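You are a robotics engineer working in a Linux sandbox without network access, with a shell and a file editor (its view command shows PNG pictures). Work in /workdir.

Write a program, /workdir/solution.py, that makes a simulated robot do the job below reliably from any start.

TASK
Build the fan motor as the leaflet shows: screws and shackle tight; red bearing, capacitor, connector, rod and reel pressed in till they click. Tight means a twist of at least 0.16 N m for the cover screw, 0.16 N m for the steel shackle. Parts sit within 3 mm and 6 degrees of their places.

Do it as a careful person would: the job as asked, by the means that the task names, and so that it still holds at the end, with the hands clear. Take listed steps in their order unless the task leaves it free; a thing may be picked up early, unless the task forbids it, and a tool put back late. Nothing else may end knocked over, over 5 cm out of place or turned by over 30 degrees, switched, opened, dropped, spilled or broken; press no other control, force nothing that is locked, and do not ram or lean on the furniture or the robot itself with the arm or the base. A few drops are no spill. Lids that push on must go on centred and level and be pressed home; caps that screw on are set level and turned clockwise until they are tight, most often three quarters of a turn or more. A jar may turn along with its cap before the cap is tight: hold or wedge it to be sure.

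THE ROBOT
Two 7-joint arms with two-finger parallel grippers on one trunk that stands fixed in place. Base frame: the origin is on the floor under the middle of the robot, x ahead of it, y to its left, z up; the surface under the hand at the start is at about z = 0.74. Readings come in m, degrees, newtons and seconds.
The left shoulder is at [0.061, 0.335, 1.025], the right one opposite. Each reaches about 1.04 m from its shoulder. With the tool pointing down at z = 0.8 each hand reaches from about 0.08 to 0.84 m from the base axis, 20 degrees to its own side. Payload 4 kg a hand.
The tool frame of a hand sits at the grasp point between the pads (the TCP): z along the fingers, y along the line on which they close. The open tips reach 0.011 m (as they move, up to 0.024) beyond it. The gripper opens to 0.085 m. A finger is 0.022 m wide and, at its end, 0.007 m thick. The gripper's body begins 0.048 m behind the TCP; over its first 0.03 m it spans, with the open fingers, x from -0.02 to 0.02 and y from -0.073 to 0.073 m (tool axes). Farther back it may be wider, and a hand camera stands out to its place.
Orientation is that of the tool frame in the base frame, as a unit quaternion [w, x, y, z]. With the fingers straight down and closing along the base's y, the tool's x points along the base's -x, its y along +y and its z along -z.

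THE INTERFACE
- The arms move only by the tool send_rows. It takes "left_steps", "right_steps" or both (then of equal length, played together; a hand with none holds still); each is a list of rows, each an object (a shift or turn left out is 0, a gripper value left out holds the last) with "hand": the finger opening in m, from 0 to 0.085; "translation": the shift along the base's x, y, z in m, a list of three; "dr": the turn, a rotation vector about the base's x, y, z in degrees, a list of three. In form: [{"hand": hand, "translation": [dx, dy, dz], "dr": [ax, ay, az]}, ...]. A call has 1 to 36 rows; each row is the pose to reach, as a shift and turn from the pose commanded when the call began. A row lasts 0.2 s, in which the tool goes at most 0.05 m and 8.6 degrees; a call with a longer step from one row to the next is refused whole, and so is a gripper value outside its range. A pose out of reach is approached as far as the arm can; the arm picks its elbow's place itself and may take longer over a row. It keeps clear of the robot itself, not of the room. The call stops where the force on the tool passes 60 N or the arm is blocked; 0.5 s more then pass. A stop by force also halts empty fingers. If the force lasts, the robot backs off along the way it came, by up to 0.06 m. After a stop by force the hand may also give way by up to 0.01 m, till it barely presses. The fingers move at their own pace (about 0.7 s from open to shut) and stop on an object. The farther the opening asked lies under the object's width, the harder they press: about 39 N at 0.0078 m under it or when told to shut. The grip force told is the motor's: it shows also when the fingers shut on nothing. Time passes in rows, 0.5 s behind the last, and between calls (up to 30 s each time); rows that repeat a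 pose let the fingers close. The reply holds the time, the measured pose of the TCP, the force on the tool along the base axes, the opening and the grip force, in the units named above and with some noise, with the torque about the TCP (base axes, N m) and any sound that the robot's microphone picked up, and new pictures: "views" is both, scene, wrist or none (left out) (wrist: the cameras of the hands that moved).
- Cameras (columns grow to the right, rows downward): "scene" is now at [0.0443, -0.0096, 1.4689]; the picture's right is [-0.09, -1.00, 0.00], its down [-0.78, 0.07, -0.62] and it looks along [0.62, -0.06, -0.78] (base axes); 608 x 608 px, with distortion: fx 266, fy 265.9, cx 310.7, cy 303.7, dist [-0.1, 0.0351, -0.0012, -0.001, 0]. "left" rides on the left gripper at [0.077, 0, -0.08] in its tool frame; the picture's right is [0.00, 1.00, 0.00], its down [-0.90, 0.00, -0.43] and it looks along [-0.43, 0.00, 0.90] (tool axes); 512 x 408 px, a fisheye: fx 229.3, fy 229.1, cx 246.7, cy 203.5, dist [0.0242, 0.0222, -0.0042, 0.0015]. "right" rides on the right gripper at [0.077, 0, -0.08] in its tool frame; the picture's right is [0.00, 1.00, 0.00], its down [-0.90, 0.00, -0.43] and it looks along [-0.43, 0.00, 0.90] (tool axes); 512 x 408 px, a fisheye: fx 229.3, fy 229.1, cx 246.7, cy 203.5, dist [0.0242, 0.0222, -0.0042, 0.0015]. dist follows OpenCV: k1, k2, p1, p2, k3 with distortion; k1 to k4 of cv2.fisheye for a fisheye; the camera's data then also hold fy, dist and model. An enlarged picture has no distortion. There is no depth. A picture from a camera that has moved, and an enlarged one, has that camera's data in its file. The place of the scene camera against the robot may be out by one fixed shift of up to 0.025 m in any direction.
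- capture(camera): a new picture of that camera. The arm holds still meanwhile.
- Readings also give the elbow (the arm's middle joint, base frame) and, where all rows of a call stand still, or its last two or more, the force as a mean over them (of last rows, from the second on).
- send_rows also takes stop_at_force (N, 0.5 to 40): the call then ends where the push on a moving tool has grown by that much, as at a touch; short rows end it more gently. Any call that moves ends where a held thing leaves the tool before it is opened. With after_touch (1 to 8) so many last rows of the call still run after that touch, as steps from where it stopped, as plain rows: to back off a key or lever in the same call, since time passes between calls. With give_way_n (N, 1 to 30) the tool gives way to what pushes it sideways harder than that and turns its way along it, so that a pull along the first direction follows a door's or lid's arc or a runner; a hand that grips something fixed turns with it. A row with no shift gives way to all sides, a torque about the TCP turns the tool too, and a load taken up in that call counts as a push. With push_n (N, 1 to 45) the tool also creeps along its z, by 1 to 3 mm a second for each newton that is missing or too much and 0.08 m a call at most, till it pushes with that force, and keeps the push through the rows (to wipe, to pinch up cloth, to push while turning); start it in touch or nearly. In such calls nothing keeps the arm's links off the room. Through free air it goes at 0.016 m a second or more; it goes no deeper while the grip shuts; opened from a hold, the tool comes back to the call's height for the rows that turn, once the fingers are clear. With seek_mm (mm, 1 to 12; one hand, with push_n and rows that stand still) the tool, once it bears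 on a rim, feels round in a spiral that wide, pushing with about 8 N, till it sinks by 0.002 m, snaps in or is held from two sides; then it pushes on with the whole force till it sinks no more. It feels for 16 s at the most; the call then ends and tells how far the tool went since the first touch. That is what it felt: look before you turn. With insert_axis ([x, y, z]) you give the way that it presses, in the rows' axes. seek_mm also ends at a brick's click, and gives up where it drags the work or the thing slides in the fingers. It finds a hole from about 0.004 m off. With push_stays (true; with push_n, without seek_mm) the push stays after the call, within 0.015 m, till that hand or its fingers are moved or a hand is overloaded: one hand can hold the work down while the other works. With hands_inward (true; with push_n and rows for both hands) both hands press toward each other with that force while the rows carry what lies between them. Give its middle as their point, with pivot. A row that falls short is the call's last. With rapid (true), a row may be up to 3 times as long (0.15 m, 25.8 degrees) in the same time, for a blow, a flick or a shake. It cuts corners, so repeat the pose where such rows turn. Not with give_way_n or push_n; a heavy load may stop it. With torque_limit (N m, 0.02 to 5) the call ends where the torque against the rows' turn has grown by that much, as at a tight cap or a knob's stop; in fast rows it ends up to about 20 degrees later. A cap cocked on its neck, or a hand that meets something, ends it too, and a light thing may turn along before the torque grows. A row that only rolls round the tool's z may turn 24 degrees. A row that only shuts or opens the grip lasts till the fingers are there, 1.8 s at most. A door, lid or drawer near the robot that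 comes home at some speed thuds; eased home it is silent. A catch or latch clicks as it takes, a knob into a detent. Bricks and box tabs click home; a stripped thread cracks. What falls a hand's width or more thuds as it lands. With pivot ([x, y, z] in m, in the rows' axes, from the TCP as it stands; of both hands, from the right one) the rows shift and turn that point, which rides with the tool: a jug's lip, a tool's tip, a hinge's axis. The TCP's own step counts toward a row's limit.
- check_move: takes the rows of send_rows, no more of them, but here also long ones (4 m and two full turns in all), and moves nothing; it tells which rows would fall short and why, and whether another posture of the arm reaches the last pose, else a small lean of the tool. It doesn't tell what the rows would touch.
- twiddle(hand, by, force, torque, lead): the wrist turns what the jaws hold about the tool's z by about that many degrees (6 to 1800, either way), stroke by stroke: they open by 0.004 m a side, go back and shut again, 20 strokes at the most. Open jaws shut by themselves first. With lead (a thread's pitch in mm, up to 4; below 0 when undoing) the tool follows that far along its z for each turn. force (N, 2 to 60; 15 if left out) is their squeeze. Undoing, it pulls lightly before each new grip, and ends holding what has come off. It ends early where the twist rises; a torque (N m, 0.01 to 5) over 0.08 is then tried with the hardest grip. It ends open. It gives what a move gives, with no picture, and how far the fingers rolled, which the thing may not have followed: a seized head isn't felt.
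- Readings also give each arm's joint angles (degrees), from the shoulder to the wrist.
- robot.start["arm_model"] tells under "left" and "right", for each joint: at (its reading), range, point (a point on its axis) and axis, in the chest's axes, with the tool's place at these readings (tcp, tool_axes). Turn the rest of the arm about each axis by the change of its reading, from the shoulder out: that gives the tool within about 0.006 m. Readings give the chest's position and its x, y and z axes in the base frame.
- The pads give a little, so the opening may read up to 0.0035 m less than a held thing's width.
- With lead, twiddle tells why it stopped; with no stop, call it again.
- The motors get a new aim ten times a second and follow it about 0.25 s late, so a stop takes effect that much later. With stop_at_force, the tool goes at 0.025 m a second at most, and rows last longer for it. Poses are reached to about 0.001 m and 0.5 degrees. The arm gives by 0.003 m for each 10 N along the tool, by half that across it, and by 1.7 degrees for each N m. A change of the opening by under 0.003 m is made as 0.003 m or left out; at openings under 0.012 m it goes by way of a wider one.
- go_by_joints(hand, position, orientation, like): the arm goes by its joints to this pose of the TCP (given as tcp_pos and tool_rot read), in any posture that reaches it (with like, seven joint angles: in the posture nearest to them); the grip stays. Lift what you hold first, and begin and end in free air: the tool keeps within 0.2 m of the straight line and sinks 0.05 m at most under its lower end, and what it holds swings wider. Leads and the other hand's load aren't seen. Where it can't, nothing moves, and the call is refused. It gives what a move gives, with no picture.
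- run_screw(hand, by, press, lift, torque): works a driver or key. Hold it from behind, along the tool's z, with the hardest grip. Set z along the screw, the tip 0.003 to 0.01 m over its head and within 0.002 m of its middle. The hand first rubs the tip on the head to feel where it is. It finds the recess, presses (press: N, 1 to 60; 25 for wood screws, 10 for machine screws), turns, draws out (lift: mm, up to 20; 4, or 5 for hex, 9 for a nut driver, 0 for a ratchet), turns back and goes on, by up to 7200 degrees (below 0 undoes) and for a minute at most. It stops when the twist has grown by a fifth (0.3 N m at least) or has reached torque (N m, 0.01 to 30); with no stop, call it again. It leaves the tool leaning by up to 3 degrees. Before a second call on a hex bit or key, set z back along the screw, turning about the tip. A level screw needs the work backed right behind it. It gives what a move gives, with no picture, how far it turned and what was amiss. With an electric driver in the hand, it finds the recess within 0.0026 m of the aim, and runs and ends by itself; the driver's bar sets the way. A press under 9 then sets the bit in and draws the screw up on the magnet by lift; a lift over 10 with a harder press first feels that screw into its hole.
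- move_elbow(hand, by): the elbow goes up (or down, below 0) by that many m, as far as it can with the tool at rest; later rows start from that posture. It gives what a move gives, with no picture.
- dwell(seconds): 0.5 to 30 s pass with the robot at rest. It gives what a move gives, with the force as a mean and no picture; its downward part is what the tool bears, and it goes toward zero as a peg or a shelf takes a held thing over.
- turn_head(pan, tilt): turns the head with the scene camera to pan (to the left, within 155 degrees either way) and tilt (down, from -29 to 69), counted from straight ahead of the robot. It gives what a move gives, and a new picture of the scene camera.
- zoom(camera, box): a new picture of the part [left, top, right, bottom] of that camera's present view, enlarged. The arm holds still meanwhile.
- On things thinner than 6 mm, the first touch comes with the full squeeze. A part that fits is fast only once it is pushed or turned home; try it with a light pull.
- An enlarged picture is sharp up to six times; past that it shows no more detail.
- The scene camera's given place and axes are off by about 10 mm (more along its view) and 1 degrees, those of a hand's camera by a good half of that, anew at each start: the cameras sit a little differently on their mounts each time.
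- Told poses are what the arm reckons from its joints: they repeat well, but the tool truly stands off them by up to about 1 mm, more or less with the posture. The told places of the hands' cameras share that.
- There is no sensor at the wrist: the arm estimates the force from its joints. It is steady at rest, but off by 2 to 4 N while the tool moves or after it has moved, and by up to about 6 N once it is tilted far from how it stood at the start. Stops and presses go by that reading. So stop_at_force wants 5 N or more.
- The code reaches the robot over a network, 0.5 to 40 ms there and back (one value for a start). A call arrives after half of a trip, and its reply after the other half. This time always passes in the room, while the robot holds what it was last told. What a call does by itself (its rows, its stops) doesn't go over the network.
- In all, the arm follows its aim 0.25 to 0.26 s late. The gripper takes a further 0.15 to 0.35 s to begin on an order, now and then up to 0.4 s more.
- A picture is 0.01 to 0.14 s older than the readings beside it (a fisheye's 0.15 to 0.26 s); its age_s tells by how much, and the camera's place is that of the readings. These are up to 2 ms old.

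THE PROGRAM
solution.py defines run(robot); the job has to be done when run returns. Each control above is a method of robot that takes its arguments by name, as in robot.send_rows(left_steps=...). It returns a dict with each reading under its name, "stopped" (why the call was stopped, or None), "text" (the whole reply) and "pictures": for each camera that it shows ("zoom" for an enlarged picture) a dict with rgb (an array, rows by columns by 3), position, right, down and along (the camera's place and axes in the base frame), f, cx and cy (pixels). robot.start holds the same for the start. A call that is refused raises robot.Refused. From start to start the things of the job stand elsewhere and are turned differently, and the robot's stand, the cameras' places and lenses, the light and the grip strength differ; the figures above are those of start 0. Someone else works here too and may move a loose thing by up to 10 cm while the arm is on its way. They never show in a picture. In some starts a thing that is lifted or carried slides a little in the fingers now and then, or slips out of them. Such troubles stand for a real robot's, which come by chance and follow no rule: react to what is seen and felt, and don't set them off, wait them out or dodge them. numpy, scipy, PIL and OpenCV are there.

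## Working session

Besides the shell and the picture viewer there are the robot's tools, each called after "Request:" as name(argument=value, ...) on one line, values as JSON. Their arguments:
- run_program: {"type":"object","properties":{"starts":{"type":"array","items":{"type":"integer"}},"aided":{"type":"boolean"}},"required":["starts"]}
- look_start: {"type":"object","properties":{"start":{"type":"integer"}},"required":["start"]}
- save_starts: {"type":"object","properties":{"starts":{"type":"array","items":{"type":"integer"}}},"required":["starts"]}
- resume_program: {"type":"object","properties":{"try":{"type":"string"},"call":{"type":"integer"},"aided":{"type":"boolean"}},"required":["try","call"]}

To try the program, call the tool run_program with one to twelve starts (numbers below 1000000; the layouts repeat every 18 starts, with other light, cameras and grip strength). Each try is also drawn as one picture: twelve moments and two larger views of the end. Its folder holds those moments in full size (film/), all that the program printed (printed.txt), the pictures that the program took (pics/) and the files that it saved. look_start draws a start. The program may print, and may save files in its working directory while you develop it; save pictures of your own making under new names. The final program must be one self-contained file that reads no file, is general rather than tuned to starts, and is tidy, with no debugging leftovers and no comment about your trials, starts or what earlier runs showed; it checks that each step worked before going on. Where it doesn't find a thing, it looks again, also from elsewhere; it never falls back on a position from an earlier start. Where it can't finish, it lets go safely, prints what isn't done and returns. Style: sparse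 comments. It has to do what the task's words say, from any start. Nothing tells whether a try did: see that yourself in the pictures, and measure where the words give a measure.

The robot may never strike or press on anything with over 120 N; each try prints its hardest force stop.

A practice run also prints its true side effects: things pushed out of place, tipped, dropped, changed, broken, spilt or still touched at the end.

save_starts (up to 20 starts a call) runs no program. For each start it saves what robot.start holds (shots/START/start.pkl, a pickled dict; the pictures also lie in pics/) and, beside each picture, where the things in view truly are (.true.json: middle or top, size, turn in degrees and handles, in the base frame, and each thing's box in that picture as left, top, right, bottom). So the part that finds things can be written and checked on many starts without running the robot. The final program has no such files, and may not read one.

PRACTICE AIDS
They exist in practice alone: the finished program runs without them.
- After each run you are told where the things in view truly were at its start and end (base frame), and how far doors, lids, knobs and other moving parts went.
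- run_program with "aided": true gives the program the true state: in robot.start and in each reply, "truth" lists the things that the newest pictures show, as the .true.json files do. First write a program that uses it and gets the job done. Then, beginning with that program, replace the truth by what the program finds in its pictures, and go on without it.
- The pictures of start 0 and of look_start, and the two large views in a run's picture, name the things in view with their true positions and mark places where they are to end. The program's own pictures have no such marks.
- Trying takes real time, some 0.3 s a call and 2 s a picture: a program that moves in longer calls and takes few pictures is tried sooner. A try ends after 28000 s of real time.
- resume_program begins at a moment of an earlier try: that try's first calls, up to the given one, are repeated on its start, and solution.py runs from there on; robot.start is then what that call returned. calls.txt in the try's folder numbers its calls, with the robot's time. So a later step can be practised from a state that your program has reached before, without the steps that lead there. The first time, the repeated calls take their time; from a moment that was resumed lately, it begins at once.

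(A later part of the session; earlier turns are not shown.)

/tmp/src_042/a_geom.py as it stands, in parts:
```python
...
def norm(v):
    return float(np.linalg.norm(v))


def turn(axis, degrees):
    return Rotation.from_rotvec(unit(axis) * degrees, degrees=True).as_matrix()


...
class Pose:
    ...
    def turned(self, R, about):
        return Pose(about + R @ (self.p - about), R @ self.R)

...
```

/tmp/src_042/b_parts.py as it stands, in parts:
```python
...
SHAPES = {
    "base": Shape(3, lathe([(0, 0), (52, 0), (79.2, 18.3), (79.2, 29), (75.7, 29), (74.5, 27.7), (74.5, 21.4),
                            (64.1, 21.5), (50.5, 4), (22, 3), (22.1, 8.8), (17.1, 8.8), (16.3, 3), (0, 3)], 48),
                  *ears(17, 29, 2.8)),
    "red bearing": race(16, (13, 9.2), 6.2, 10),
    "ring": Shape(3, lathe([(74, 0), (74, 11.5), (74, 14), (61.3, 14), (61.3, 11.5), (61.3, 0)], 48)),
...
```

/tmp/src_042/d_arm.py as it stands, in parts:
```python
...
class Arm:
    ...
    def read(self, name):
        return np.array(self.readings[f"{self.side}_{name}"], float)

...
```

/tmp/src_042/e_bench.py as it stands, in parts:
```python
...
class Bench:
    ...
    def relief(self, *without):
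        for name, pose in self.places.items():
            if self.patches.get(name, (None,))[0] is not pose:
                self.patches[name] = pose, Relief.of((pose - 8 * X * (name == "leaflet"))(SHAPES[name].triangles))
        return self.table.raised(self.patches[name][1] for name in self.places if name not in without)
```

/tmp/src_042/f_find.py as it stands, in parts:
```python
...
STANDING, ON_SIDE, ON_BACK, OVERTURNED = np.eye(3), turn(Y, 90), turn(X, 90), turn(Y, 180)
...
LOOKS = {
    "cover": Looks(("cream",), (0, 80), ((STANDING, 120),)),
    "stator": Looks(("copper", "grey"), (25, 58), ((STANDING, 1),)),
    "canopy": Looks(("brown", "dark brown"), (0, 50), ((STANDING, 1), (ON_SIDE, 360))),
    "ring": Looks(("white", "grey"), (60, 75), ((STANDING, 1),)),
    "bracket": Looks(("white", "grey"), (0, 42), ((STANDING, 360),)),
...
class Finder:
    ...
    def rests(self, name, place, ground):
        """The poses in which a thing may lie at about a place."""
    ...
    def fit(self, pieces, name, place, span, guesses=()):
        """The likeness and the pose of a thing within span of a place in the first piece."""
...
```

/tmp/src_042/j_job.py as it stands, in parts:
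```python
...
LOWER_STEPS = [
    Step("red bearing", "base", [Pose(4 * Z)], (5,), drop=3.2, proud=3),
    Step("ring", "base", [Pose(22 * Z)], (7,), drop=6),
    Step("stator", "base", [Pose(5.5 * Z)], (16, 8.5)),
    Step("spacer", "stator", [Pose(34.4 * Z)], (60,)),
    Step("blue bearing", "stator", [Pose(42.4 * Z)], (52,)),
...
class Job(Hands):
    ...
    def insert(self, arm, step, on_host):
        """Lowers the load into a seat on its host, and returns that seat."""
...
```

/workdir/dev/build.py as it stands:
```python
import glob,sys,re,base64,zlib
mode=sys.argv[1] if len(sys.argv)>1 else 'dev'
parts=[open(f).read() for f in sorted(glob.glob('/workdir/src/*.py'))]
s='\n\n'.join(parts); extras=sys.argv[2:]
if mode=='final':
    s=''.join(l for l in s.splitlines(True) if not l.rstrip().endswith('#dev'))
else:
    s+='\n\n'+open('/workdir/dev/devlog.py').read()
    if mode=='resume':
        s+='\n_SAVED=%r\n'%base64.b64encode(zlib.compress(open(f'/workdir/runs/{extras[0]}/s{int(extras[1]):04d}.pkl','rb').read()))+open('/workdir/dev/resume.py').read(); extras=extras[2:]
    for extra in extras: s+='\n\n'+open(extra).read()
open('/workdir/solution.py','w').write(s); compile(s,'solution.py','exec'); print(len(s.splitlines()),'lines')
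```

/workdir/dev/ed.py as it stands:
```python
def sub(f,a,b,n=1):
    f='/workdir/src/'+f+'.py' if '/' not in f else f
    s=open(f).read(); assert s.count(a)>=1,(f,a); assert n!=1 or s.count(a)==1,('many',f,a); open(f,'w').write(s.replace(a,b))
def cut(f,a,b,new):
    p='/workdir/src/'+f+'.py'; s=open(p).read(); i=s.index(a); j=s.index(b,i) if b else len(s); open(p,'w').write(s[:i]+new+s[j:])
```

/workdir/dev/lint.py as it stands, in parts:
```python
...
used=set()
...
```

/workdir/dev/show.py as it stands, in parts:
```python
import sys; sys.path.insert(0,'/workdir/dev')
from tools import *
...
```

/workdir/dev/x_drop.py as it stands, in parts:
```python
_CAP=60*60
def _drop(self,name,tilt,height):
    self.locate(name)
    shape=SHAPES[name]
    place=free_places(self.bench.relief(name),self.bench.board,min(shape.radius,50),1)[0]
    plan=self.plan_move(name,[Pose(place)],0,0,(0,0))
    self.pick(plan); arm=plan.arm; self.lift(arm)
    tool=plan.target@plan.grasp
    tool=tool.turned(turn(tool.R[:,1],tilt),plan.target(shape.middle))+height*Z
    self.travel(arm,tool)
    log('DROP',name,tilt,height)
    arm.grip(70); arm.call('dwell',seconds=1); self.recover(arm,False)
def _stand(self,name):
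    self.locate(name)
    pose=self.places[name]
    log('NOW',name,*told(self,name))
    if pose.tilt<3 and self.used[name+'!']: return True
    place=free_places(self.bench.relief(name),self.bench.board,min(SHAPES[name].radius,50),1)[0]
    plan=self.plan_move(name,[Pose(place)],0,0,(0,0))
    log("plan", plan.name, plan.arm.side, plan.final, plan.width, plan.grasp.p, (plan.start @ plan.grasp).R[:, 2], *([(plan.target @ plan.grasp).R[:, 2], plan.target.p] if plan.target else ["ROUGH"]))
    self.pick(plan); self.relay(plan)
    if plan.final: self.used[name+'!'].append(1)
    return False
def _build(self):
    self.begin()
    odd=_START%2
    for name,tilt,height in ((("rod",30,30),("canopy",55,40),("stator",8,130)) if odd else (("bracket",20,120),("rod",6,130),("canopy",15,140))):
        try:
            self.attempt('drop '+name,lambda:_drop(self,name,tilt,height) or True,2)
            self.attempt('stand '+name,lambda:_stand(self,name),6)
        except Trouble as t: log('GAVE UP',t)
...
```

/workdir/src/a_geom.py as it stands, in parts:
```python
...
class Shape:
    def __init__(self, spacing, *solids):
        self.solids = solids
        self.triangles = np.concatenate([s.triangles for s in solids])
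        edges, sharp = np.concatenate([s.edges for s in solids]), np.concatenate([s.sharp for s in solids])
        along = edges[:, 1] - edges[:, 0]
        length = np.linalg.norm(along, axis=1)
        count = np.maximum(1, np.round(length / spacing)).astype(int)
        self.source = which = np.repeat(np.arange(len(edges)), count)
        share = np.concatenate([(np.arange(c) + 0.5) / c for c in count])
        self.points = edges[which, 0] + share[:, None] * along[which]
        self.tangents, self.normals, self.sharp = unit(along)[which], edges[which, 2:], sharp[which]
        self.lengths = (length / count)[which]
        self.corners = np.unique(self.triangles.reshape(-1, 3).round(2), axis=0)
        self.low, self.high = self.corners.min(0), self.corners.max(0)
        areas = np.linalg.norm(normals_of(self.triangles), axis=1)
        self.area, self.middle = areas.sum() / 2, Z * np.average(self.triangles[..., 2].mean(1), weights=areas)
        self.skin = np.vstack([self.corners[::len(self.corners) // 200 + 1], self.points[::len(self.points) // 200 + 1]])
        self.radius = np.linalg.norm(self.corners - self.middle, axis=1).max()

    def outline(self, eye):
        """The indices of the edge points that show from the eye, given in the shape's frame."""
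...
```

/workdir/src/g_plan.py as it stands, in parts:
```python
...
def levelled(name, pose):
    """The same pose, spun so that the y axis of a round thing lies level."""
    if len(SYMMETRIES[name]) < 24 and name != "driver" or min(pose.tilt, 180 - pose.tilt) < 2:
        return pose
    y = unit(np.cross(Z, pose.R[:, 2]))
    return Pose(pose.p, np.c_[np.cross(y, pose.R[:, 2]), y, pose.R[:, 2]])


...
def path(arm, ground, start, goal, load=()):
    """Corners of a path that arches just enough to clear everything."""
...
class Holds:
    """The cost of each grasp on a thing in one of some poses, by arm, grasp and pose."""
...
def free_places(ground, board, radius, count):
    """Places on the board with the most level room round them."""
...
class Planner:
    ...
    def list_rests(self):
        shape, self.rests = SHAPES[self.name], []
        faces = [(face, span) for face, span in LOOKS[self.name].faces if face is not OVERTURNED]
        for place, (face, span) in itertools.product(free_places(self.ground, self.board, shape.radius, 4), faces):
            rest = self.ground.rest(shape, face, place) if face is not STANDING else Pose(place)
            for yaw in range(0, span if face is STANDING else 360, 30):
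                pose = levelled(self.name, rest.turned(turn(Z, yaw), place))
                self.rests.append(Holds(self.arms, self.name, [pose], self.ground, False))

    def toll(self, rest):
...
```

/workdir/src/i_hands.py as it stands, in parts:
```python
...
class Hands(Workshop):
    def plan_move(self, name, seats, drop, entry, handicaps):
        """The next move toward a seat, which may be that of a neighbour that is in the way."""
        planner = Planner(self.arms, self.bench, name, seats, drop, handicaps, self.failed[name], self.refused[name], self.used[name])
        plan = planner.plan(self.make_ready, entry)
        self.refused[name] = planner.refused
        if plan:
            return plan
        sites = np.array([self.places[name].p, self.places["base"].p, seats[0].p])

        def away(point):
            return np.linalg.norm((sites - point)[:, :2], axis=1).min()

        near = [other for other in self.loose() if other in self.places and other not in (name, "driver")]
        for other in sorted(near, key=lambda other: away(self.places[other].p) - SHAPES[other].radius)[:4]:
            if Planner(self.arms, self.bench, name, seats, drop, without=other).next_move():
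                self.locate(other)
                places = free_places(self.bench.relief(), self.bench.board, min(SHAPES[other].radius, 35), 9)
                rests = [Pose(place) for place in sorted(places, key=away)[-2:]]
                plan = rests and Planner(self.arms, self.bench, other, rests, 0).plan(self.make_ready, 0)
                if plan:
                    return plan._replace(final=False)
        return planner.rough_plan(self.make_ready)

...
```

View /workdir/runs/043_start109/film.png

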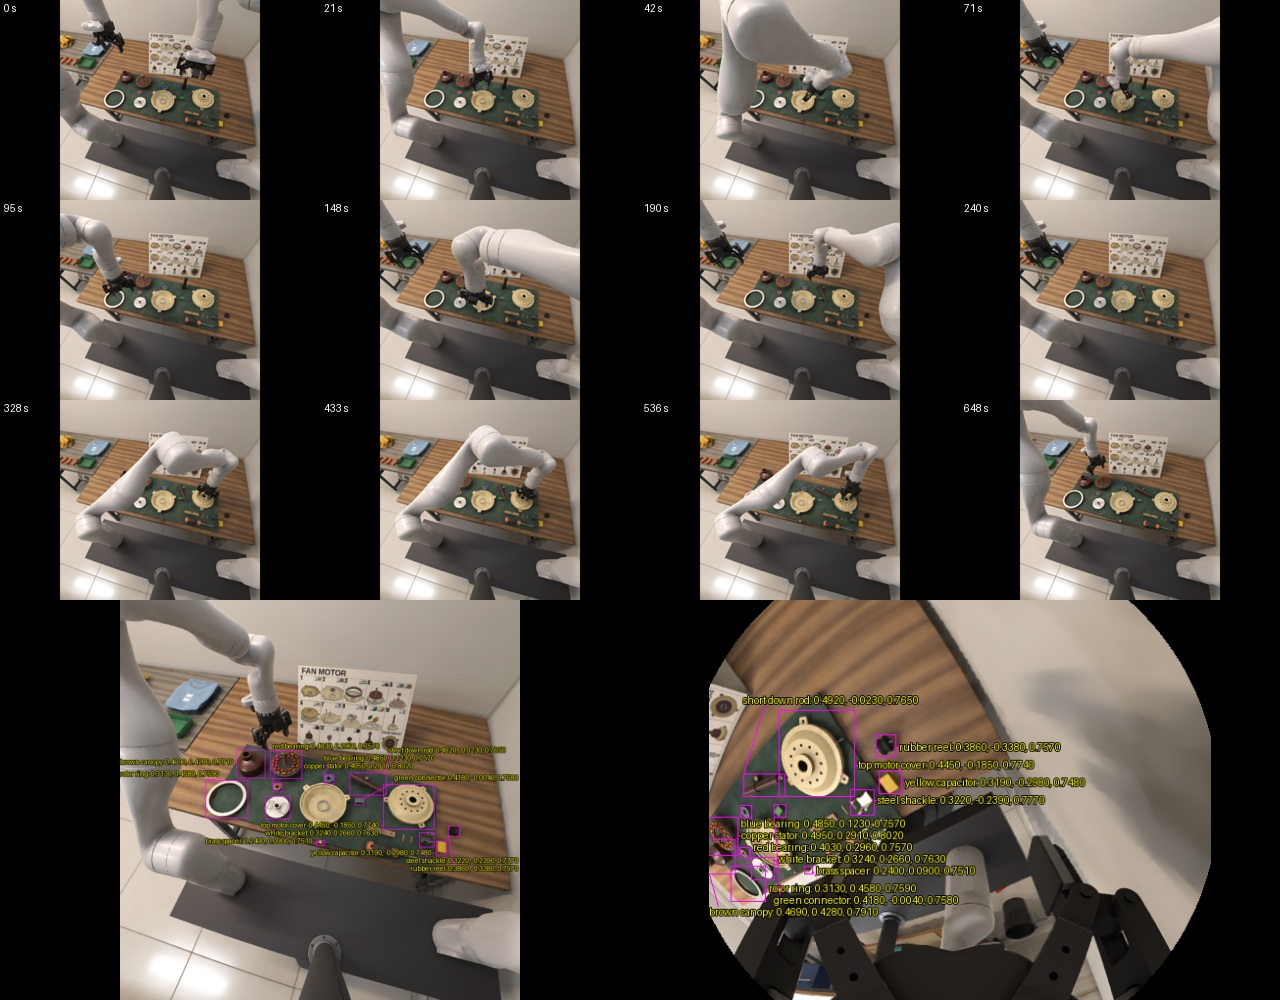

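```bash
cd /workdir; python3 - <<'E'
import sys; sys.path.insert(0,'/workdir/dev')
from ed import *
sub('a_geom','''        self.radius = np.linalg.norm(self.corners - self.middle, axis=1).max()
''','''        self.radius = np.linalg.norm(self.corners - self.middle, axis=1).max()
        self.standing_room = np.clip(np.hypot(*self.corners.T[:2]).max(), min(35, self.radius), self.radius)
''')
sub('i_hands','''min(SHAPES[other].radius, 35), 9)''','''SHAPES[other].standing_room, 9)''')
sub('g_plan','''        faces = [(face, span) for face, span in LOOKS[self.name].faces if face is not OVERTURNED]
        for place, (face, span) in itertools.product(free_places(self.ground, self.board, shape.radius, 4), faces):
            rest = self.ground.rest(shape, face, place) if face is not STANDING else Pose(place)
            for yaw in range(0, span if face is STANDING else 360, 30):
                pose = levelled(self.name, rest.turned(turn(Z, yaw), place))
                self.rests.append(Holds(self.arms, self.name, [pose], self.ground, False))
''','''        for face, span in LOOKS[self.name].faces:
            standing = face is STANDING
            places = free_places(self.ground, self.board, shape.standing_room if standing else shape.radius, 4)
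            for place in places if face is not OVERTURNED else ():
                rest = Pose(place) if standing else self.ground.rest(shape, face, place)
                for yaw in range(0, span if standing else 360, 30):
                    pose = levelled(self.name, rest.turned(turn(Z, yaw), place))
                    self.rests.append(Holds(self.arms, self.name, [pose], self.ground, False))
''')
E
python3 - <<'E'
import re
s=open('/workdir/dev/x_drop.py').read()
s=s.replace("place=free_places(self.bench.relief(name),self.bench.board,min(shape.radius,50),1)[0]","place=free_places(self.bench.relief(name),self.bench.board,25,1)[0] if name=='rod' else self.places[name].p")
s=s.replace("place=free_places(self.bench.relief(name),self.bench.board,min(SHAPES[name].radius,50),1)[0]","place=(free_places(self.bench.relief(name),self.bench.board,SHAPES[name].standing_room,1)+[self.used[name+'@'][0].p])[0]")
s=s.replace("    shape=SHAPES[name]\n","    shape=SHAPES[name]; self.used[name+'@'].append(self.places[name])\n")
s=s.replace('''    for name,tilt,height in ((("rod",30,30),("canopy",55,40),("stator",8,130)) if odd else (("bracket",20,120),("rod",6,130),("canopy",15,140))):''',
'''    self.fit(LOWER_STEPS[:6])
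    for name,tilt,height in ((("rod",30,30),("canopy",40,40)) if odd else (("rod",-25,60),("canopy",15,140),("bracket",20,120))):''')
s=s.replace("_CAP=60*60","_CAP=45*60")
open('/workdir/dev/x_drop.py','w').write(s)
E
python3 dev/build.py dev dev/x_drop.py; python3 dev/lint.py | grep -v "unused local"; python3 - <<'E'
import sys; sys.path.insert(0,'/workdir/dev')
from show import *
for n,s in SHAPES.items(): print(n,round(s.radius),round(s.standing_room),end='; ')
E
```

```text
2602 lines
unused globals ['by']
unused methods []
unknown self attrs set()
base 95 94; red bearing 17 17; ring 74 74; stator 69 60; spacer 12 12; blue bearing 18 18; cover 95 94; screw 10 10; bracket 42 42; capacitor 24 24; connector 18 18; rod 78 35; canopy 60 51; shackle 33 33; reel 19 19; driver 139 35; bit 24 24; lower ear 15 15; screw 1 10 10; screw 2 10 10; screw 3 10 10; board 422 422; leaflet 283 251; 
```

Request:
run_program(starts=[111,112,113,114], aided=true)

```text
start 111: the program ran to its end; ended at 901 s after 684 calls; force stops 0; side effects: none; picture: runs/044_start111/film.png
truly, at the start (base frame, m): rotor ring middle [0.404, 0.21, 0.759], turned -90.0 degrees; copper stator middle [0.554, 0.09, 0.802], turned -90.0 degrees; brass spacer middle [0.414, -0.231, 0.756], turned -7.0 degrees; blue bearing middle [0.584, -0.09, 0.757], turned -90.0 degrees; top motor cover middle [0.522, -0.365, 0.769], turned -90.0 degrees; white bracket middle [0.384, 0.06, 0.763], turned -90.0 degrees; brown canopy middle [0.567, 0.315, 0.789], turned 169.0 degrees; red bearing middle [0.584, -0.025, 0.757], turned -90.0 degrees; cover screw middle [0.614, -0.13, 0.755], turned 41.0 degrees; cover screw middle [0.394, -0.3, 0.76], turned -90.0 degrees; yellow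 capacitor middle [0.487, -0.233, 0.76], turned 24.0 degrees; green connector middle [0.299, -0.178, 0.754], turned -180.0 degrees; short down rod middle [0.584, -0.215, 0.821], turned -90.0 degrees; steel shackle middle [0.394, -0.445, 0.777], turned -90.0 degrees; rubber reel middle [0.394, -0.39, 0.769], turned -90.0 degrees; cross screwdriver middle [0.337, -0.365, 0.767], turned -90.0 degrees
truly, at the end (base frame, m): rotor ring middle [0.435, -0.09, 0.781], turned -121.0 degrees; copper stator middle [0.434, -0.09, 0.805], turned -90.0 degrees; brass spacer middle [0.435, -0.091, 0.796], turned -11.0 degrees; blue bearing middle [0.435, -0.09, 0.805], turned -91.0 degrees; top motor cover middle [0.428, -0.09, 0.798], turned -90.0 degrees; white bracket middle [0.384, 0.06, 0.763], turned -90.0 degrees; brown canopy middle [0.51, -0.364, 0.791], turned 173.0 degrees; red bearing middle [0.434, -0.09, 0.761], turned -89.0 degrees; cover screw middle [0.614, -0.13, 0.755], turned 41.0 degrees; cover screw middle [0.394, -0.3, 0.76], turned -90.0 degrees; cover screw middle [0.519, -0.491, 0.743], turned -170.0 degrees; yellow capacitor middle [0.447, -0.265, 0.76], turned -177.0 degrees; green connector middle [0.299, -0.178, 0.754], turned -180.0 degrees; short down rod middle [0.443, 0.169, 0.821], turned 138.0 degrees; steel shackle middle [0.394, -0.445, 0.777], turned -90.0 degrees; rubber reel middle [0.394, -0.39, 0.769], turned -90.0 degrees
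fitting the spacer: the fingers met something on the way to the spacer
fitting the spacer: the fingers met something on the way to the spacer
The fan motor is built.
END sim 901.0 real 1112

start 112: the program ran to its end; ended at 1034 s after 765 calls; force stops 0; side effects: none; picture: runs/044_start112/film.png
truly, at the start (base frame, m): rotor ring middle [0.313, 0.253, 0.759], turned 78.0 degrees; copper stator middle [0.504, 0.09, 0.802], turned -90.0 degrees; brass spacer middle [0.602, -0.19, 0.744], turned -54.0 degrees; blue bearing middle [0.496, -0.168, 0.757], turned 15.0 degrees; top motor cover middle [0.472, -0.365, 0.769], turned -90.0 degrees; white bracket middle [0.334, 0.06, 0.763], turned -90.0 degrees; brown canopy middle [0.532, 0.228, 0.791], turned -177.0 degrees; red bearing middle [0.534, -0.025, 0.757], turned -90.0 degrees; cover screw middle [0.252, -0.234, 0.748], turned -175.0 degrees; cover screw middle [0.352, -0.367, 0.755], turned -156.0 degrees; cover screw middle [0.313, -0.498, 0.743], turned -33.0 degrees; yellow capacitor middle [0.491, -0.102, 0.76], turned 32.0 degrees; green connector middle [0.261, -0.155, 0.758], turned 180.0 degrees; short down rod middle [0.534, -0.215, 0.821], turned -90.0 degrees; steel shackle middle [0.344, -0.445, 0.777], turned -90.0 degrees; rubber reel middle [0.418, -0.539, 0.757], turned -178.0 degrees
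truly, at the end (base frame, m): rotor ring middle [0.382, -0.09, 0.781], turned 45.0 degrees; copper stator middle [0.382, -0.09, 0.805], turned -108.0 degrees; brass spacer middle [0.382, -0.09, 0.796], turned 5.0 degrees; blue bearing middle [0.382, -0.09, 0.805], turned 12.0 degrees; top motor cover middle [0.375, -0.091, 0.798], turned -92.0 degrees; white bracket middle [0.364, 0.02, 0.763], turned 113.0 degrees; brown canopy middle [0.387, 0.189, 0.791], turned 178.0 degrees; red bearing middle [0.382, -0.09, 0.761], turned -94.0 degrees; cover screw middle [0.252, -0.234, 0.748], turned -176.0 degrees; cover screw middle [0.352, -0.367, 0.755], turned -156.0 degrees; cover screw middle [0.313, -0.498, 0.743], turned -33.0 degrees; yellow capacitor middle [0.491, -0.102, 0.76], turned -176.0 degrees; green connector middle [0.261, -0.155, 0.758], turned 180.0 degrees; short down rod middle [0.443, -0.258, 0.821], turned -180.0 degrees; steel shackle middle [0.344, -0.445, 0.777], turned -90.0 degrees; rubber reel middle [0.418, -0.539, 0.757], turned -178.0 degrees
fitting the cover: the right arm stopped: stopped in row 3 (right hand): the held thing left the tool; the commanded pose is now the measured one
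stand rod: the fingers did not close on the rod
stand rod: the fingers met something on the way to the rod
stand rod: the fingers did not close on the rod
drop canopy: the canopy is no longer where it was
stand bracket: the right arm stopped: stopped in row 7 (right hand): the held thing left the tool; the commanded pose is now the measured one
stand bracket: the bracket is no longer where it was
stand bracket: the fingers cannot get at the bracket
stand bracket: the fingers cannot get at the bracket
stand bracket: the fingers cannot get at the bracket
stand bracket: the fingers cannot get at the bracket
The fan motor is built.
END sim 1034.3 real 1150

start 113: the program ran to its end; ended at 947 s after 702 calls; force stops 0; side effects: none; picture: runs/044_start113/film.png
truly, at the start (base frame, m): rotor ring middle [0.452, 0.385, 0.759], turned 18.0 degrees; copper stator middle [0.604, 0.19, 0.802], turned -90.0 degrees; brass spacer middle [0.705, -0.123, 0.744], turned -83.0 degrees; blue bearing middle [0.446, -0.109, 0.757], turned -82.0 degrees; top motor cover middle [0.572, -0.265, 0.769], turned -90.0 degrees; white bracket middle [0.439, 0.167, 0.763], turned 92.0 degrees; brown canopy middle [0.674, 0.409, 0.786], turned 76.0 degrees; red bearing middle [0.476, 0.249, 0.757], turned 101.0 degrees; cover screw middle [0.444, -0.2, 0.76], turned -90.0 degrees; yellow capacitor middle [0.627, 0.005, 0.76], turned 32.0 degrees; green connector middle [0.341, 0.033, 0.749], turned -169.0 degrees; short down rod middle [0.634, -0.115, 0.821], turned -90.0 degrees; steel shackle middle [0.528, -0.413, 0.755], turned 173.0 degrees; rubber reel middle [0.444, -0.29, 0.769], turned -90.0 degrees; lower motor cover middle [0.476, 0.01, 0.766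], turned -90.0 degrees; cross screwdriver middle [0.387, -0.265, 0.767], turned -90.0 degrees
truly, at the end (base frame, m): rotor ring middle [0.484, 0.01, 0.781], turned 22.0 degrees; copper stator middle [0.484, 0.011, 0.805], turned -101.0 degrees; brass spacer middle [0.484, 0.01, 0.796], turned -154.0 degrees; blue bearing middle [0.484, 0.01, 0.805], turned -88.0 degrees; top motor cover middle [0.477, 0.011, 0.798], turned -90.0 degrees; white bracket middle [0.439, 0.167, 0.763], turned 92.0 degrees; brown canopy middle [0.492, 0.296, 0.791], turned 11.0 degrees; red bearing middle [0.484, 0.01, 0.761], turned 103.0 degrees; cover screw middle [0.588, 0.011, 0.755], turned 8.0 degrees; cover screw middle [0.444, -0.2, 0.76], turned -90.0 degrees; yellow capacitor middle [0.627, 0.005, 0.76], turned -177.0 degrees; green connector middle [0.341, 0.033, 0.749], turned -169.0 degrees; short down rod middle [0.542, -0.157, 0.821], turned 59.0 degrees; steel shackle middle [0.528, -0.413, 0.755], turned 173.0 degrees; rubber reel middle [0.444, -0.29, 0.769], turned -90.0 degrees; cross screwdriver middle [0.387, -0.265, 0.767], turned -90.0 degrees
The fan motor is built.
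END sim 946.9 real 1154

start 114: the program ran to its end; ended at 998 s after 751 calls; force stops 0; side effects: none; picture: runs/044_start114/film.png
truly, at the start (base frame, m): rotor ring middle [0.423, 0.22, 0.759], turned 17.0 degrees; copper stator middle [0.604, 0.09, 0.802], turned -90.0 degrees; brass spacer middle [0.591, -0.186, 0.756], turned -87.0 degrees; blue bearing middle [0.67, -0.142, 0.757], turned -67.0 degrees; top motor cover middle [0.572, -0.365, 0.769], turned -90.0 degrees; white bracket middle [0.434, 0.06, 0.763], turned -90.0 degrees; brown canopy middle [0.66, 0.315, 0.786], turned -11.0 degrees; red bearing middle [0.634, -0.025, 0.757], turned -90.0 degrees; cover screw middle [0.351, -0.145, 0.743], turned -78.0 degrees; yellow capacitor middle [0.345, -0.075, 0.748], turned 107.0 degrees; green connector middle [0.337, 0.006, 0.749], turned -167.0 degrees; short down rod middle [0.634, -0.215, 0.821], turned -90.0 degrees; steel shackle middle [0.449, -0.463, 0.766], turned -40.0 degrees; rubber reel middle [0.444, -0.39, 0.769], turned -90.0 degrees; lower motor cover middle [0.477, -0.09, 0.766], turned -90.0 degrees; cross screwdriver middle [0.387, -0.365, 0.767], turned -90.0 degrees
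truly, at the end (base frame, m): rotor ring middle [0.484, -0.09, 0.781], turned -11.0 degrees; copper stator middle [0.485, -0.089, 0.805], turned -88.0 degrees; brass spacer middle [0.484, -0.089, 0.796], turned -92.0 degrees; blue bearing middle [0.485, -0.09, 0.805], turned -32.0 degrees; top motor cover middle [0.477, -0.09, 0.798], turned -90.0 degrees; white bracket middle [0.55, -0.365, 0.761], turned -90.0 degrees; brown canopy middle [0.49, 0.191, 0.791], turned 35.0 degrees; red bearing middle [0.484, -0.09, 0.761], turned -90.0 degrees; cover screw middle [0.351, -0.145, 0.743], turned -78.0 degrees; yellow capacitor middle [0.345, -0.075, 0.748], turned 107.0 degrees; green connector middle [0.337, 0.006, 0.749], turned -167.0 degrees; short down rod middle [0.542, -0.255, 0.821], turned -120.0 degrees; steel shackle middle [0.449, -0.463, 0.766], turned -40.0 degrees; rubber reel middle [0.444, -0.39, 0.769], turned -90.0 degrees; cross screwdriver middle [0.387, -0.365, 0.767], turned -90.0 degrees
fitting the red bearing: the fingers did not close on the red bearing
The fan motor is built.
END sim 998.1 real 1185
```

```bash
cd /workdir; for s in 111 112 113 114; do echo "--- $s"; awk '/== drop/{f=1} f' runs/044_start$s/log.txt | grep -E "DROP|NOW|plan|TROUBLE|GAVE|grip|False \[|sought" | cut -c1-190 | sed -E 's/^([0-9]+s) c([0-9]+) k([0-9]+)/\2 k\3/'; done | head -130
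```

```text
--- 111
372 k81   grip rod 20.50 20.50 [ 584.8 -214.6  870.9] [-0. -0. -1.] [ 584.5 -214.5  821.3] t0 err [0.5 0.5 0.3] T t0 y-90.0 z752
376 k82 DROP rod 30 30
395 k83 study rod False [430.7 190.9 818.5] t31 err [42.7 44.9 53.5] T t92 y-78.0 z747
399 k87 sought rod 0 0.36 True 0.54 [388.7 146.  764.5] t92 err [ 0.7 -0.  -0.5] T t92 y-78.0 z747
404 k89 NOW rod [388.4 145.8 763.5] t92 err [ 0.4 -0.2 -1.5] T t92 y-78.0 z747
407 k89 plan rod right False 20.50 [-20.7   0.  105. ] [ 0.  0. -1.] [ 0. -0. -1.] [ 567.3 -387.2  767.2]
416 k90   grip rod 20.80 20.50 [353.1 139.1 783. ] [ 0.  0. -1.] [389.  146.7 763.5] t92 err [ 1.   0.7 -0.5] T t92 y-78.0 z747
430 k94 NOW rod [ 504.5 -356.3  764.4] t92 err [ 0.5 -0.3 -0.6] T t92 y-120.0 z745
433 k94 plan rod left False 20.50 [-17.9   0.  115.4] [ 0.5 -0.3 -0.8] [ 0.4  0.7 -0.5] [445.  168.  752.1]
444 k95   grip rod 20.80 20.50 [ 465.  -332.3  781.3] [ 0.4 -0.3 -0.8] [ 504.4 -356.6  764.4] t92 err [ 0.4 -0.6  0.4] T t92 y-121.0 z744
465 k99 NOW rod [446.2 168.5 821.8] t1 err [ 1.2 -0.5  0.8] T t0 y131.0 z752
467 k99 plan rod left True 20.50 [  0.    0.  118.7] [ 0.  0. -1.] [ 0.  0. -1.] [444.  168.  752.1]
478 k100   grip rod 20.50 20.50 [444.3 168.8 871.9] [ 0. -0. -1.] [445.6 168.5 821.8] t1 err [ 0.6 -0.5  0.8] T t0 y131.0 z752
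493 k104 NOW rod [443.7 168.7 821.3] t0 err [ 0.7 -0.3  0.3] T t0 y138.0 z752
512 k107   grip canopy 35.20 35.80 [567.8 324.2 835.9] [ 0.  -0.2 -1. ] [567.7 314.9 788.8] t11 err [ 0.7 -0.1 -0.2] T t12 y170.0 z738
518 k108 DROP canopy 40 40
543 k109 study canopy False [ 510.2 -353.7  814.2] t40 err [ -57.8 -676.7   27.2] T t10 y174.0 z739
547 k113 sought canopy 0 0.36 True 0.36 none
547 k113 sought canopy 0 0.36 False 0.36 none
547 k113 sought canopy 0 0.18 True 0.18 none
547 k113 sought canopy 0 0.18 True 0.18 none
547 k113 sought canopy 0 0.18 False 0.18 none
621 k149 sought canopy 1 0.36 True 0.84 [568.8 322.8 787.5] t10 err [ 0.8 -0.2  0.5] T t10 y174.0 z739
627 k151 NOW canopy [569.1 322.4 787.4] t10 err [ 1.1 -0.6  0.4] T t10 y174.0 z739
629 k151 plan canopy left False 35.80 [ 0.   0.  86.6] [-0.  -0.2 -1. ] [ 0.  0. -1.] [562.  -27.  752.1]
641 k152   grip canopy 35.80 35.80 [569.5 331.2 833.6] [ 0.  -0.2 -1. ] [569.  323.1 787.4] t10 err [-0.  -0.9  0.4] T t10 y174.0 z739
655 k156 NOW canopy [562.1 -27.2 791. ] t0 err [ 0.1 -1.2  0. ] T t0 y175.0 z752
659 k156 plan canopy right True 35.80 [ 0.   0.  86.6] [ 0.  0. -1.] [ 0.  0. -1.] [ 510.  -364.   752.1]
668 k157   grip canopy 34.60 35.80 [562.6 -25.8 839.7] [-0.  0. -1.] [562.5 -26.2 791. ] t0 err [ 0.5 -0.2  0. ] T t0 y175.0 z752
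682 k161 NOW canopy [ 510.6 -364.   791.2] t0 err [0.6 0.  0.2] T t0 y173.0 z752
--- 112
405 k86   grip rod 20.80 20.50 [393.9 168.7 872.1] [ 0. -0. -1.] [394.2 169.2 822.4] t0 err [-0.8 -0.8  0.4] T t0 y-87.0 z752
409 k87 DROP rod -25 60
427 k88 study rod False [ 454.9 -379.8  821.6] t25 err [  10.9 -199.8   57.6] T t92 y158.0 z744
431 k92 sought rod 0 0.36 True 0.46 [ 450.4 -181.   771.1] t86 err [ 6.4 -1.   7.1] T t92 y158.0 z744
436 k94 NOW rod [ 443.7 -181.3  767.7] t92 err [-0.3 -1.3  3.7] T t92 y158.0 z744
437 k94 plan rod right False 56 [-10.1   3.   40.3] [-0.2  0.3 -0.9] ROUGH
447 k95   grip rod 43.50 56 [ 442.8 -213.   782.2] [-0.1  0.3 -0.9] [ 444.4 -182.7  767.7] t92 err [-1.6  2.3  3.7] T t92 y168.0 z744
447 k95 TROUBLE stand rod the fingers did not close on the rod
457 k97 NOW rod [ 452.2 -191.1  764.8] t93 err [ 0.2 -3.1 -0.2] T t92 y173.0 z744
458 k97 plan rod right False 58 [-8.5  5.6 41.6] [ 0. -0. -1.] ROUGH
463 k98 TROUBLE stand rod the fingers met something on the way to the rod
470 k100 NOW rod [ 453.6 -190.6  765.6] t92 err [-1.4 -1.6  0.6] T t92 y168.0 z744
471 k100 plan rod right False 55 [-15.2  -2.8  46.4] [-0.3 -0.2 -0.9] ROUGH
481 k101   grip rod 28.00 55 [ 457.8 -212.5  781.1] [-0.3 -0.2 -0.9] [ 454.5 -189.6  765.6] t92 err [-15.5  10.4   1.6] T t92 y125.0 z743
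481 k101 TROUBLE stand rod the fingers did not close on the rod
490 k103 NOW rod [ 468.8 -199.4  765.7] t92 err [-0.2 -1.4  0.7] T t92 y126.0 z743
493 k103 plan rod left False 20.50 [-17.9   0.  115.4] [-0.4 -0.3 -0.8] [ 0.6  0.6 -0.5] [512.  -23.  753.1]
506 k104   grip rod 20.30 20.50 [ 505.4 -170.2  782. ] [-0.4 -0.3 -0.8] [ 468.  -198.3  765.7] t92 err [-1.  -0.3  1.7] T t92 y126.0 z742
528 k108 NOW rod [513.5 -24.5 822.4] t0 err [-1.5 -1.5  1.4] T t0 y-180.0 z752
532 k108 plan rod right True 20.50 [  0.    0.  118.7] [ 0. -0. -1.] [ 0.  0. -1.] [ 441.  -259.   753.1]
539 k109   grip rod 20.80 20.50 [514.5 -25.1 872.2] [-0. -0. -1.] [514.5 -24.8 822.4] t0 err [-0.5 -0.8  0.4] T t1 y-180.0 z752
554 k113 NOW rod [ 442.9 -259.5  822.4] t0 err [-0.1 -1.5  1.4] T t0 y-180.0 z752
564 k116 TROUBLE drop canopy the canopy is no longer where it was
570 k116 study canopy False [531.3 228.5 792.2] t0 err [66.3 34.5  1.2] T t0 y-175.0 z752
574 k120 sought canopy 0 0.36 True 0.95 [464.5 192.8 792.1] t0 err [-0.5 -1.2  1.1] T t0 y-175.0 z752
591 k123   grip canopy 34.70 35.80 [464.6 193.3 840.7] [-0.  0. -1.] [464.8 193.  792.4] t0 err [-0.2 -1.   1.4] T t0 y-175.0 z752
594 k124 DROP canopy 15 140
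611 k125 study canopy False [490.5 219.1 803.8] t15 err [24.5 24.1 12.8] T t0 y180.0 z752
615 k129 sought canopy 0 0.36 True 0.94 [465.5 194.6 792.1] t0 err [-0.5 -0.4  1.1] T t0 y180.0 z752
620 k131 NOW canopy [465.5 194.5 792.3] t0 err [-0.5 -0.5  1.3] T t0 y180.0 z752
622 k131 plan canopy left True 35.80 [ 0.   0.  86.6] [ 0.  0. -1.] [ 0.  0. -1.] [386.  189.  753.1]
630 k132   grip canopy 36.00 35.80 [465.7 194.4 840.4] [ 0.  0. -1.] [465.4 194.5 792.3] t0 err [-0.6 -0.5  1.3] T t0 y180.0 z752
644 k136 NOW canopy [386.6 188.8 792.2] t0 err [-0.4 -0.2  1.2] T t0 y178.0 z752
661 k139   grip bracket 22.10 23.20 [334.   59.  789.7] [ 0. -0. -1.] [333.6  59.4 765. ] t0 err [-1.4 -0.6  2. ] T t0 y-90.0 z754
667 k140 DROP bracket 20 120
686 k141 study bracket False [504.  221.7 770.5] t20 err [170.  161.7   7.5] T t0 y-90.0 z754
690 k145 sought bracket 0 0.36 True 0.94 [330.4  57.9 762.4] t0 err [-3.6 -2.1 -0.6] T t0 y-90.0 z754
695 k147 NOW bracket [333.6  59.5 765.3] t0 err [-0.4 -0.5  2.3] T t0 y-90.0 z754
698 k147 plan bracket right True 23.20 [ 0.  0. 34.] [-0. -0. -1.] [ 0.  0. -1.] [ 455.  -366.   753.1]
707 k148   grip bracket 22.10 23.20 [332.6  59.  790. ] [-0.  0. -1.] [332.7  58.8 765.3] t0 err [-0.3 -1.2  2.3] T t0 y-90.0 z754
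710 k149 TROUBLE stand bracket the right arm stopped: stopped in row 7 (right hand): the held thing left the tool; the commanded pose is now the measured one
717 k149 study bracket False [373.4 -86.4 854.7] t48 err [   9.4 -106.4   91.7] T t171 y113.0 z747
721 k153 sought bracket 0 0.36 True 0.53 [365.9  17.2 767.9] t16 err [ 1.9 -2.8  4.9] T t171 y113.0 z747
726 k155 NOW bracket [368.9  22.9 780.2] t25 err [ 4.9  2.9 17.2] T t171 y113.0 z747
728 k155 plan bracket right True 23.20 [ 0.  0. 34.] [-0.1 -0.4 -0.9] [ 0.  0. -1.] [ 455.  -366.   753.1]
734 k156 TROUBLE stand bracket the bracket is no longer where it was
743 k158 NOW bracket [363.8  19.  765. ] t7 err [-0.2 -1.   2. ] T t171 y113.0 z747
743 k158 TROUBLE stand bracket the fingers cannot get at the bracket
749 k160 NOW bracket [363.8  19.3 765.1] t7 err [-0.2 -0.7  2.1] T t171 y113.0 z747
749 k160 TROUBLE stand bracket the fingers cannot get at the bracket
755 k162 NOW bracket [364.   19.1 765.1] t7 err [ 0.  -0.9  2.1] T t171 y113.0 z747
755 k162 TROUBLE stand bracket the fingers cannot get at the bracket
761 k164 NOW bracket [363.9  19.5 765.1] t7 err [-0.1 -0.5  2.1] T t171 y113.0 z747
761 k164 TROUBLE stand bracket the fingers cannot get at the bracket
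762 k164 GAVE UP stand bracket did not succeed
--- 113
392 k82   grip rod 20.80 20.50 [499.7 279.6 872.1] [ 0. -0. -1.] [499.2 279.  822.7] t0 err [1.2 0.  0.7] T t0 y-45.0 z752
396 k83 DROP rod 30 30
415 k84 study rod False [ 562.8 -168.8  819.9] t30 err [ 91.8 -32.8  54.9] T t92 y-107.0 z745
419 k88 sought rod 0 0.36 True 0.53 [ 471.5 -135.3  765.7] t92 err [0.5 0.7 0.7] T t92 y-107.0 z745
424 k90 NOW rod [ 471.5 -135.6  765.7] t92 err [0.5 0.4 0.7] T t92 y-107.0 z745
427 k90 plan rod left False 20.50 [-19.7   0.  116.4] [ 0.5 -0.1 -0.8] [-0.2 -0.8 -0.5] [ 543.  -156.   753.3]
436 k91   grip rod 20.40 20.50 [ 423.7 -127.2  783.3] [ 0.5 -0.1 -0.8] [ 471.3 -135.3  765.7] t92 err [0.3 0.7 1.7] T t92 y-108.0 z745
460 k95 NOW rod [ 542.5 -158.1  822.5] t0 err [-0.5  0.9  1.5] T t0 y59.0 z752
462 k95 plan rod right True 20.50 [  0.    0.  118.7] [ 0.  0. -1.] [ 0.  0. -1.] [ 543.  -156.   753.3]
471 k96   grip rod 20.40 20.50 [ 542.7 -158.3  872.2] [-0. -0. -1.] [ 542.6 -158.3  822.5] t0 err [ 0.6 -0.3  0.5] T t0 y59.0 z752
486 k100 NOW rod [ 541.5 -157.1  822.5] t0 err [-0.5 -0.1  1.5] T t0 y59.0 z752
503 k103   grip canopy 35.60 35.80 [680.3 414.4 835.6] [-0.1 -0.1 -1. ] [675.6 409.4 788.3] t9 err [0.6 1.4 2.3] T t8 y77.0 z738
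510 k104 DROP canopy 40 40
531 k105 study canopy False [ 565.8 -268.9  815.5] t40 err [-101.2 -671.9   29.5] T t9 y85.0 z737
535 k109 sought canopy 0 0.36 True 0.36 none
535 k109 sought canopy 0 0.36 False 0.36 none
535 k109 sought canopy 0 0.18 True 0.18 none
535 k109 sought canopy 0 0.18 True 0.18 none
535 k109 sought canopy 0 0.18 False 0.18 none
609 k145 sought canopy 1 0.36 True 0.90 [666.9 404.6 787.4] t9 err [-0.1  1.6  1.4] T t9 y85.0 z737
615 k147 NOW canopy [668.  403.8 787.4] t9 err [1.  0.8 1.4] T t9 y85.0 z737
617 k147 plan canopy left False 35.80 [ 8.3  0.  85.4] [ 0.3  0.2 -0.9] [ 0.4 -0.2 -0.9] [ 563.  -268.   753.3]
628 k148   grip canopy 35.60 35.80 [665.3 403.6 834.6] [ 0.3  0.2 -0.9] [668.  403.1 787.4] t9 err [0.  0.1 1.4] T t9 y85.0 z737
647 k152 NOW canopy [ 563.3 -268.1  792.5] t0 err [0.3 0.9 1.5] T t0 y15.0 z752
649 k152 plan canopy right False 35.80 [ 0.   0.  86.6] [-0. -0. -1.] [ 0.  0. -1.] [603.  -92.  753.3]
659 k153   grip canopy 36.00 35.80 [ 563.3 -268.1  840.4] [-0.  0. -1.] [ 563.4 -268.2  792.5] t0 err [ 0.4 -0.2  1.5] T t0 y15.0 z752
674 k157 NOW canopy [603.7 -91.4 792.4] t0 err [-0.3  0.6  1.4] T t0 y14.0 z752
677 k157 plan canopy left True 35.80 [ 0.   0.  86.6] [-0.  0. -1.] [ 0.  0. -1.] [493.  297.  753.3]
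686 k158   grip canopy 35.60 35.80 [604.4 -92.7 839.8] [-0.  0. -1.] [604.7 -92.  792.4] t0 err [0.7 0.  1.4] T t0 y14.0 z752
700 k162 NOW canopy [493.2 296.3 792.4] t0 err [1.2 0.3 1.4] T t0 y11.0 z752
--- 114
400 k87   grip rod 20.30 20.50 [ 634.3 -214.2  870.8] [ 0. -0. -1.] [ 634.8 -214.4  821.7] t0 err [ 0.8  0.6 -0.3] T t0 y-90.0 z752
404 k88 DROP rod -25 60
422 k89 study rod False [ 564.6 -379.1  820.9] t25 err [ -36.4 -118.1   55.9] T t92 y-87.0 z744
426 k93 sought rod 0 0.36 True 0.48 [ 602.8 -262.7  764.8] t92 err [ 1.8 -1.7 -0.2] T t92 y-87.0 z744
431 k95 NOW rod [ 602.2 -261.4  764.8] t92 err [ 1.2 -0.4 -0.2] T t92 y-87.0 z744
433 k95 plan rod right False 20.50 [ 17.7   0.  105. ] [-0. -0. -1.] [ 0. -0. -1.] [ 566.1 -330.4  767.6]
442 k96   grip rod 20.70 20.50 [ 637.7 -255.5  781.3] [-0. -0. -1.] [ 601.6 -260.5  764.8] t92 err [0.6 0.5 0.8] T t92 y-87.0 z744
458 k100 NOW rod [ 568.1 -261.   764.8] t92 err [ 1.1  1.  -0.2] T t92 y-5.0 z744
464 k100 plan rod left False 20.50 [-17.9   0.  115.4] [ 0.  -0.5 -0.8] [-0.2 -0.8 -0.5] [ 543.  -256.   752.4]
475 k101   grip rod 20.70 20.50 [ 567.2 -214.2  781. ] [ 0.  -0.5 -0.8] [ 567.6 -261.7  764.8] t92 err [-0.4  0.3  0.8] T t92 y-5.0 z744
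496 k105 NOW rod [ 543.7 -256.6  821.7] t0 err [0.7 0.4 0.7] T t0 y-126.0 z752
```

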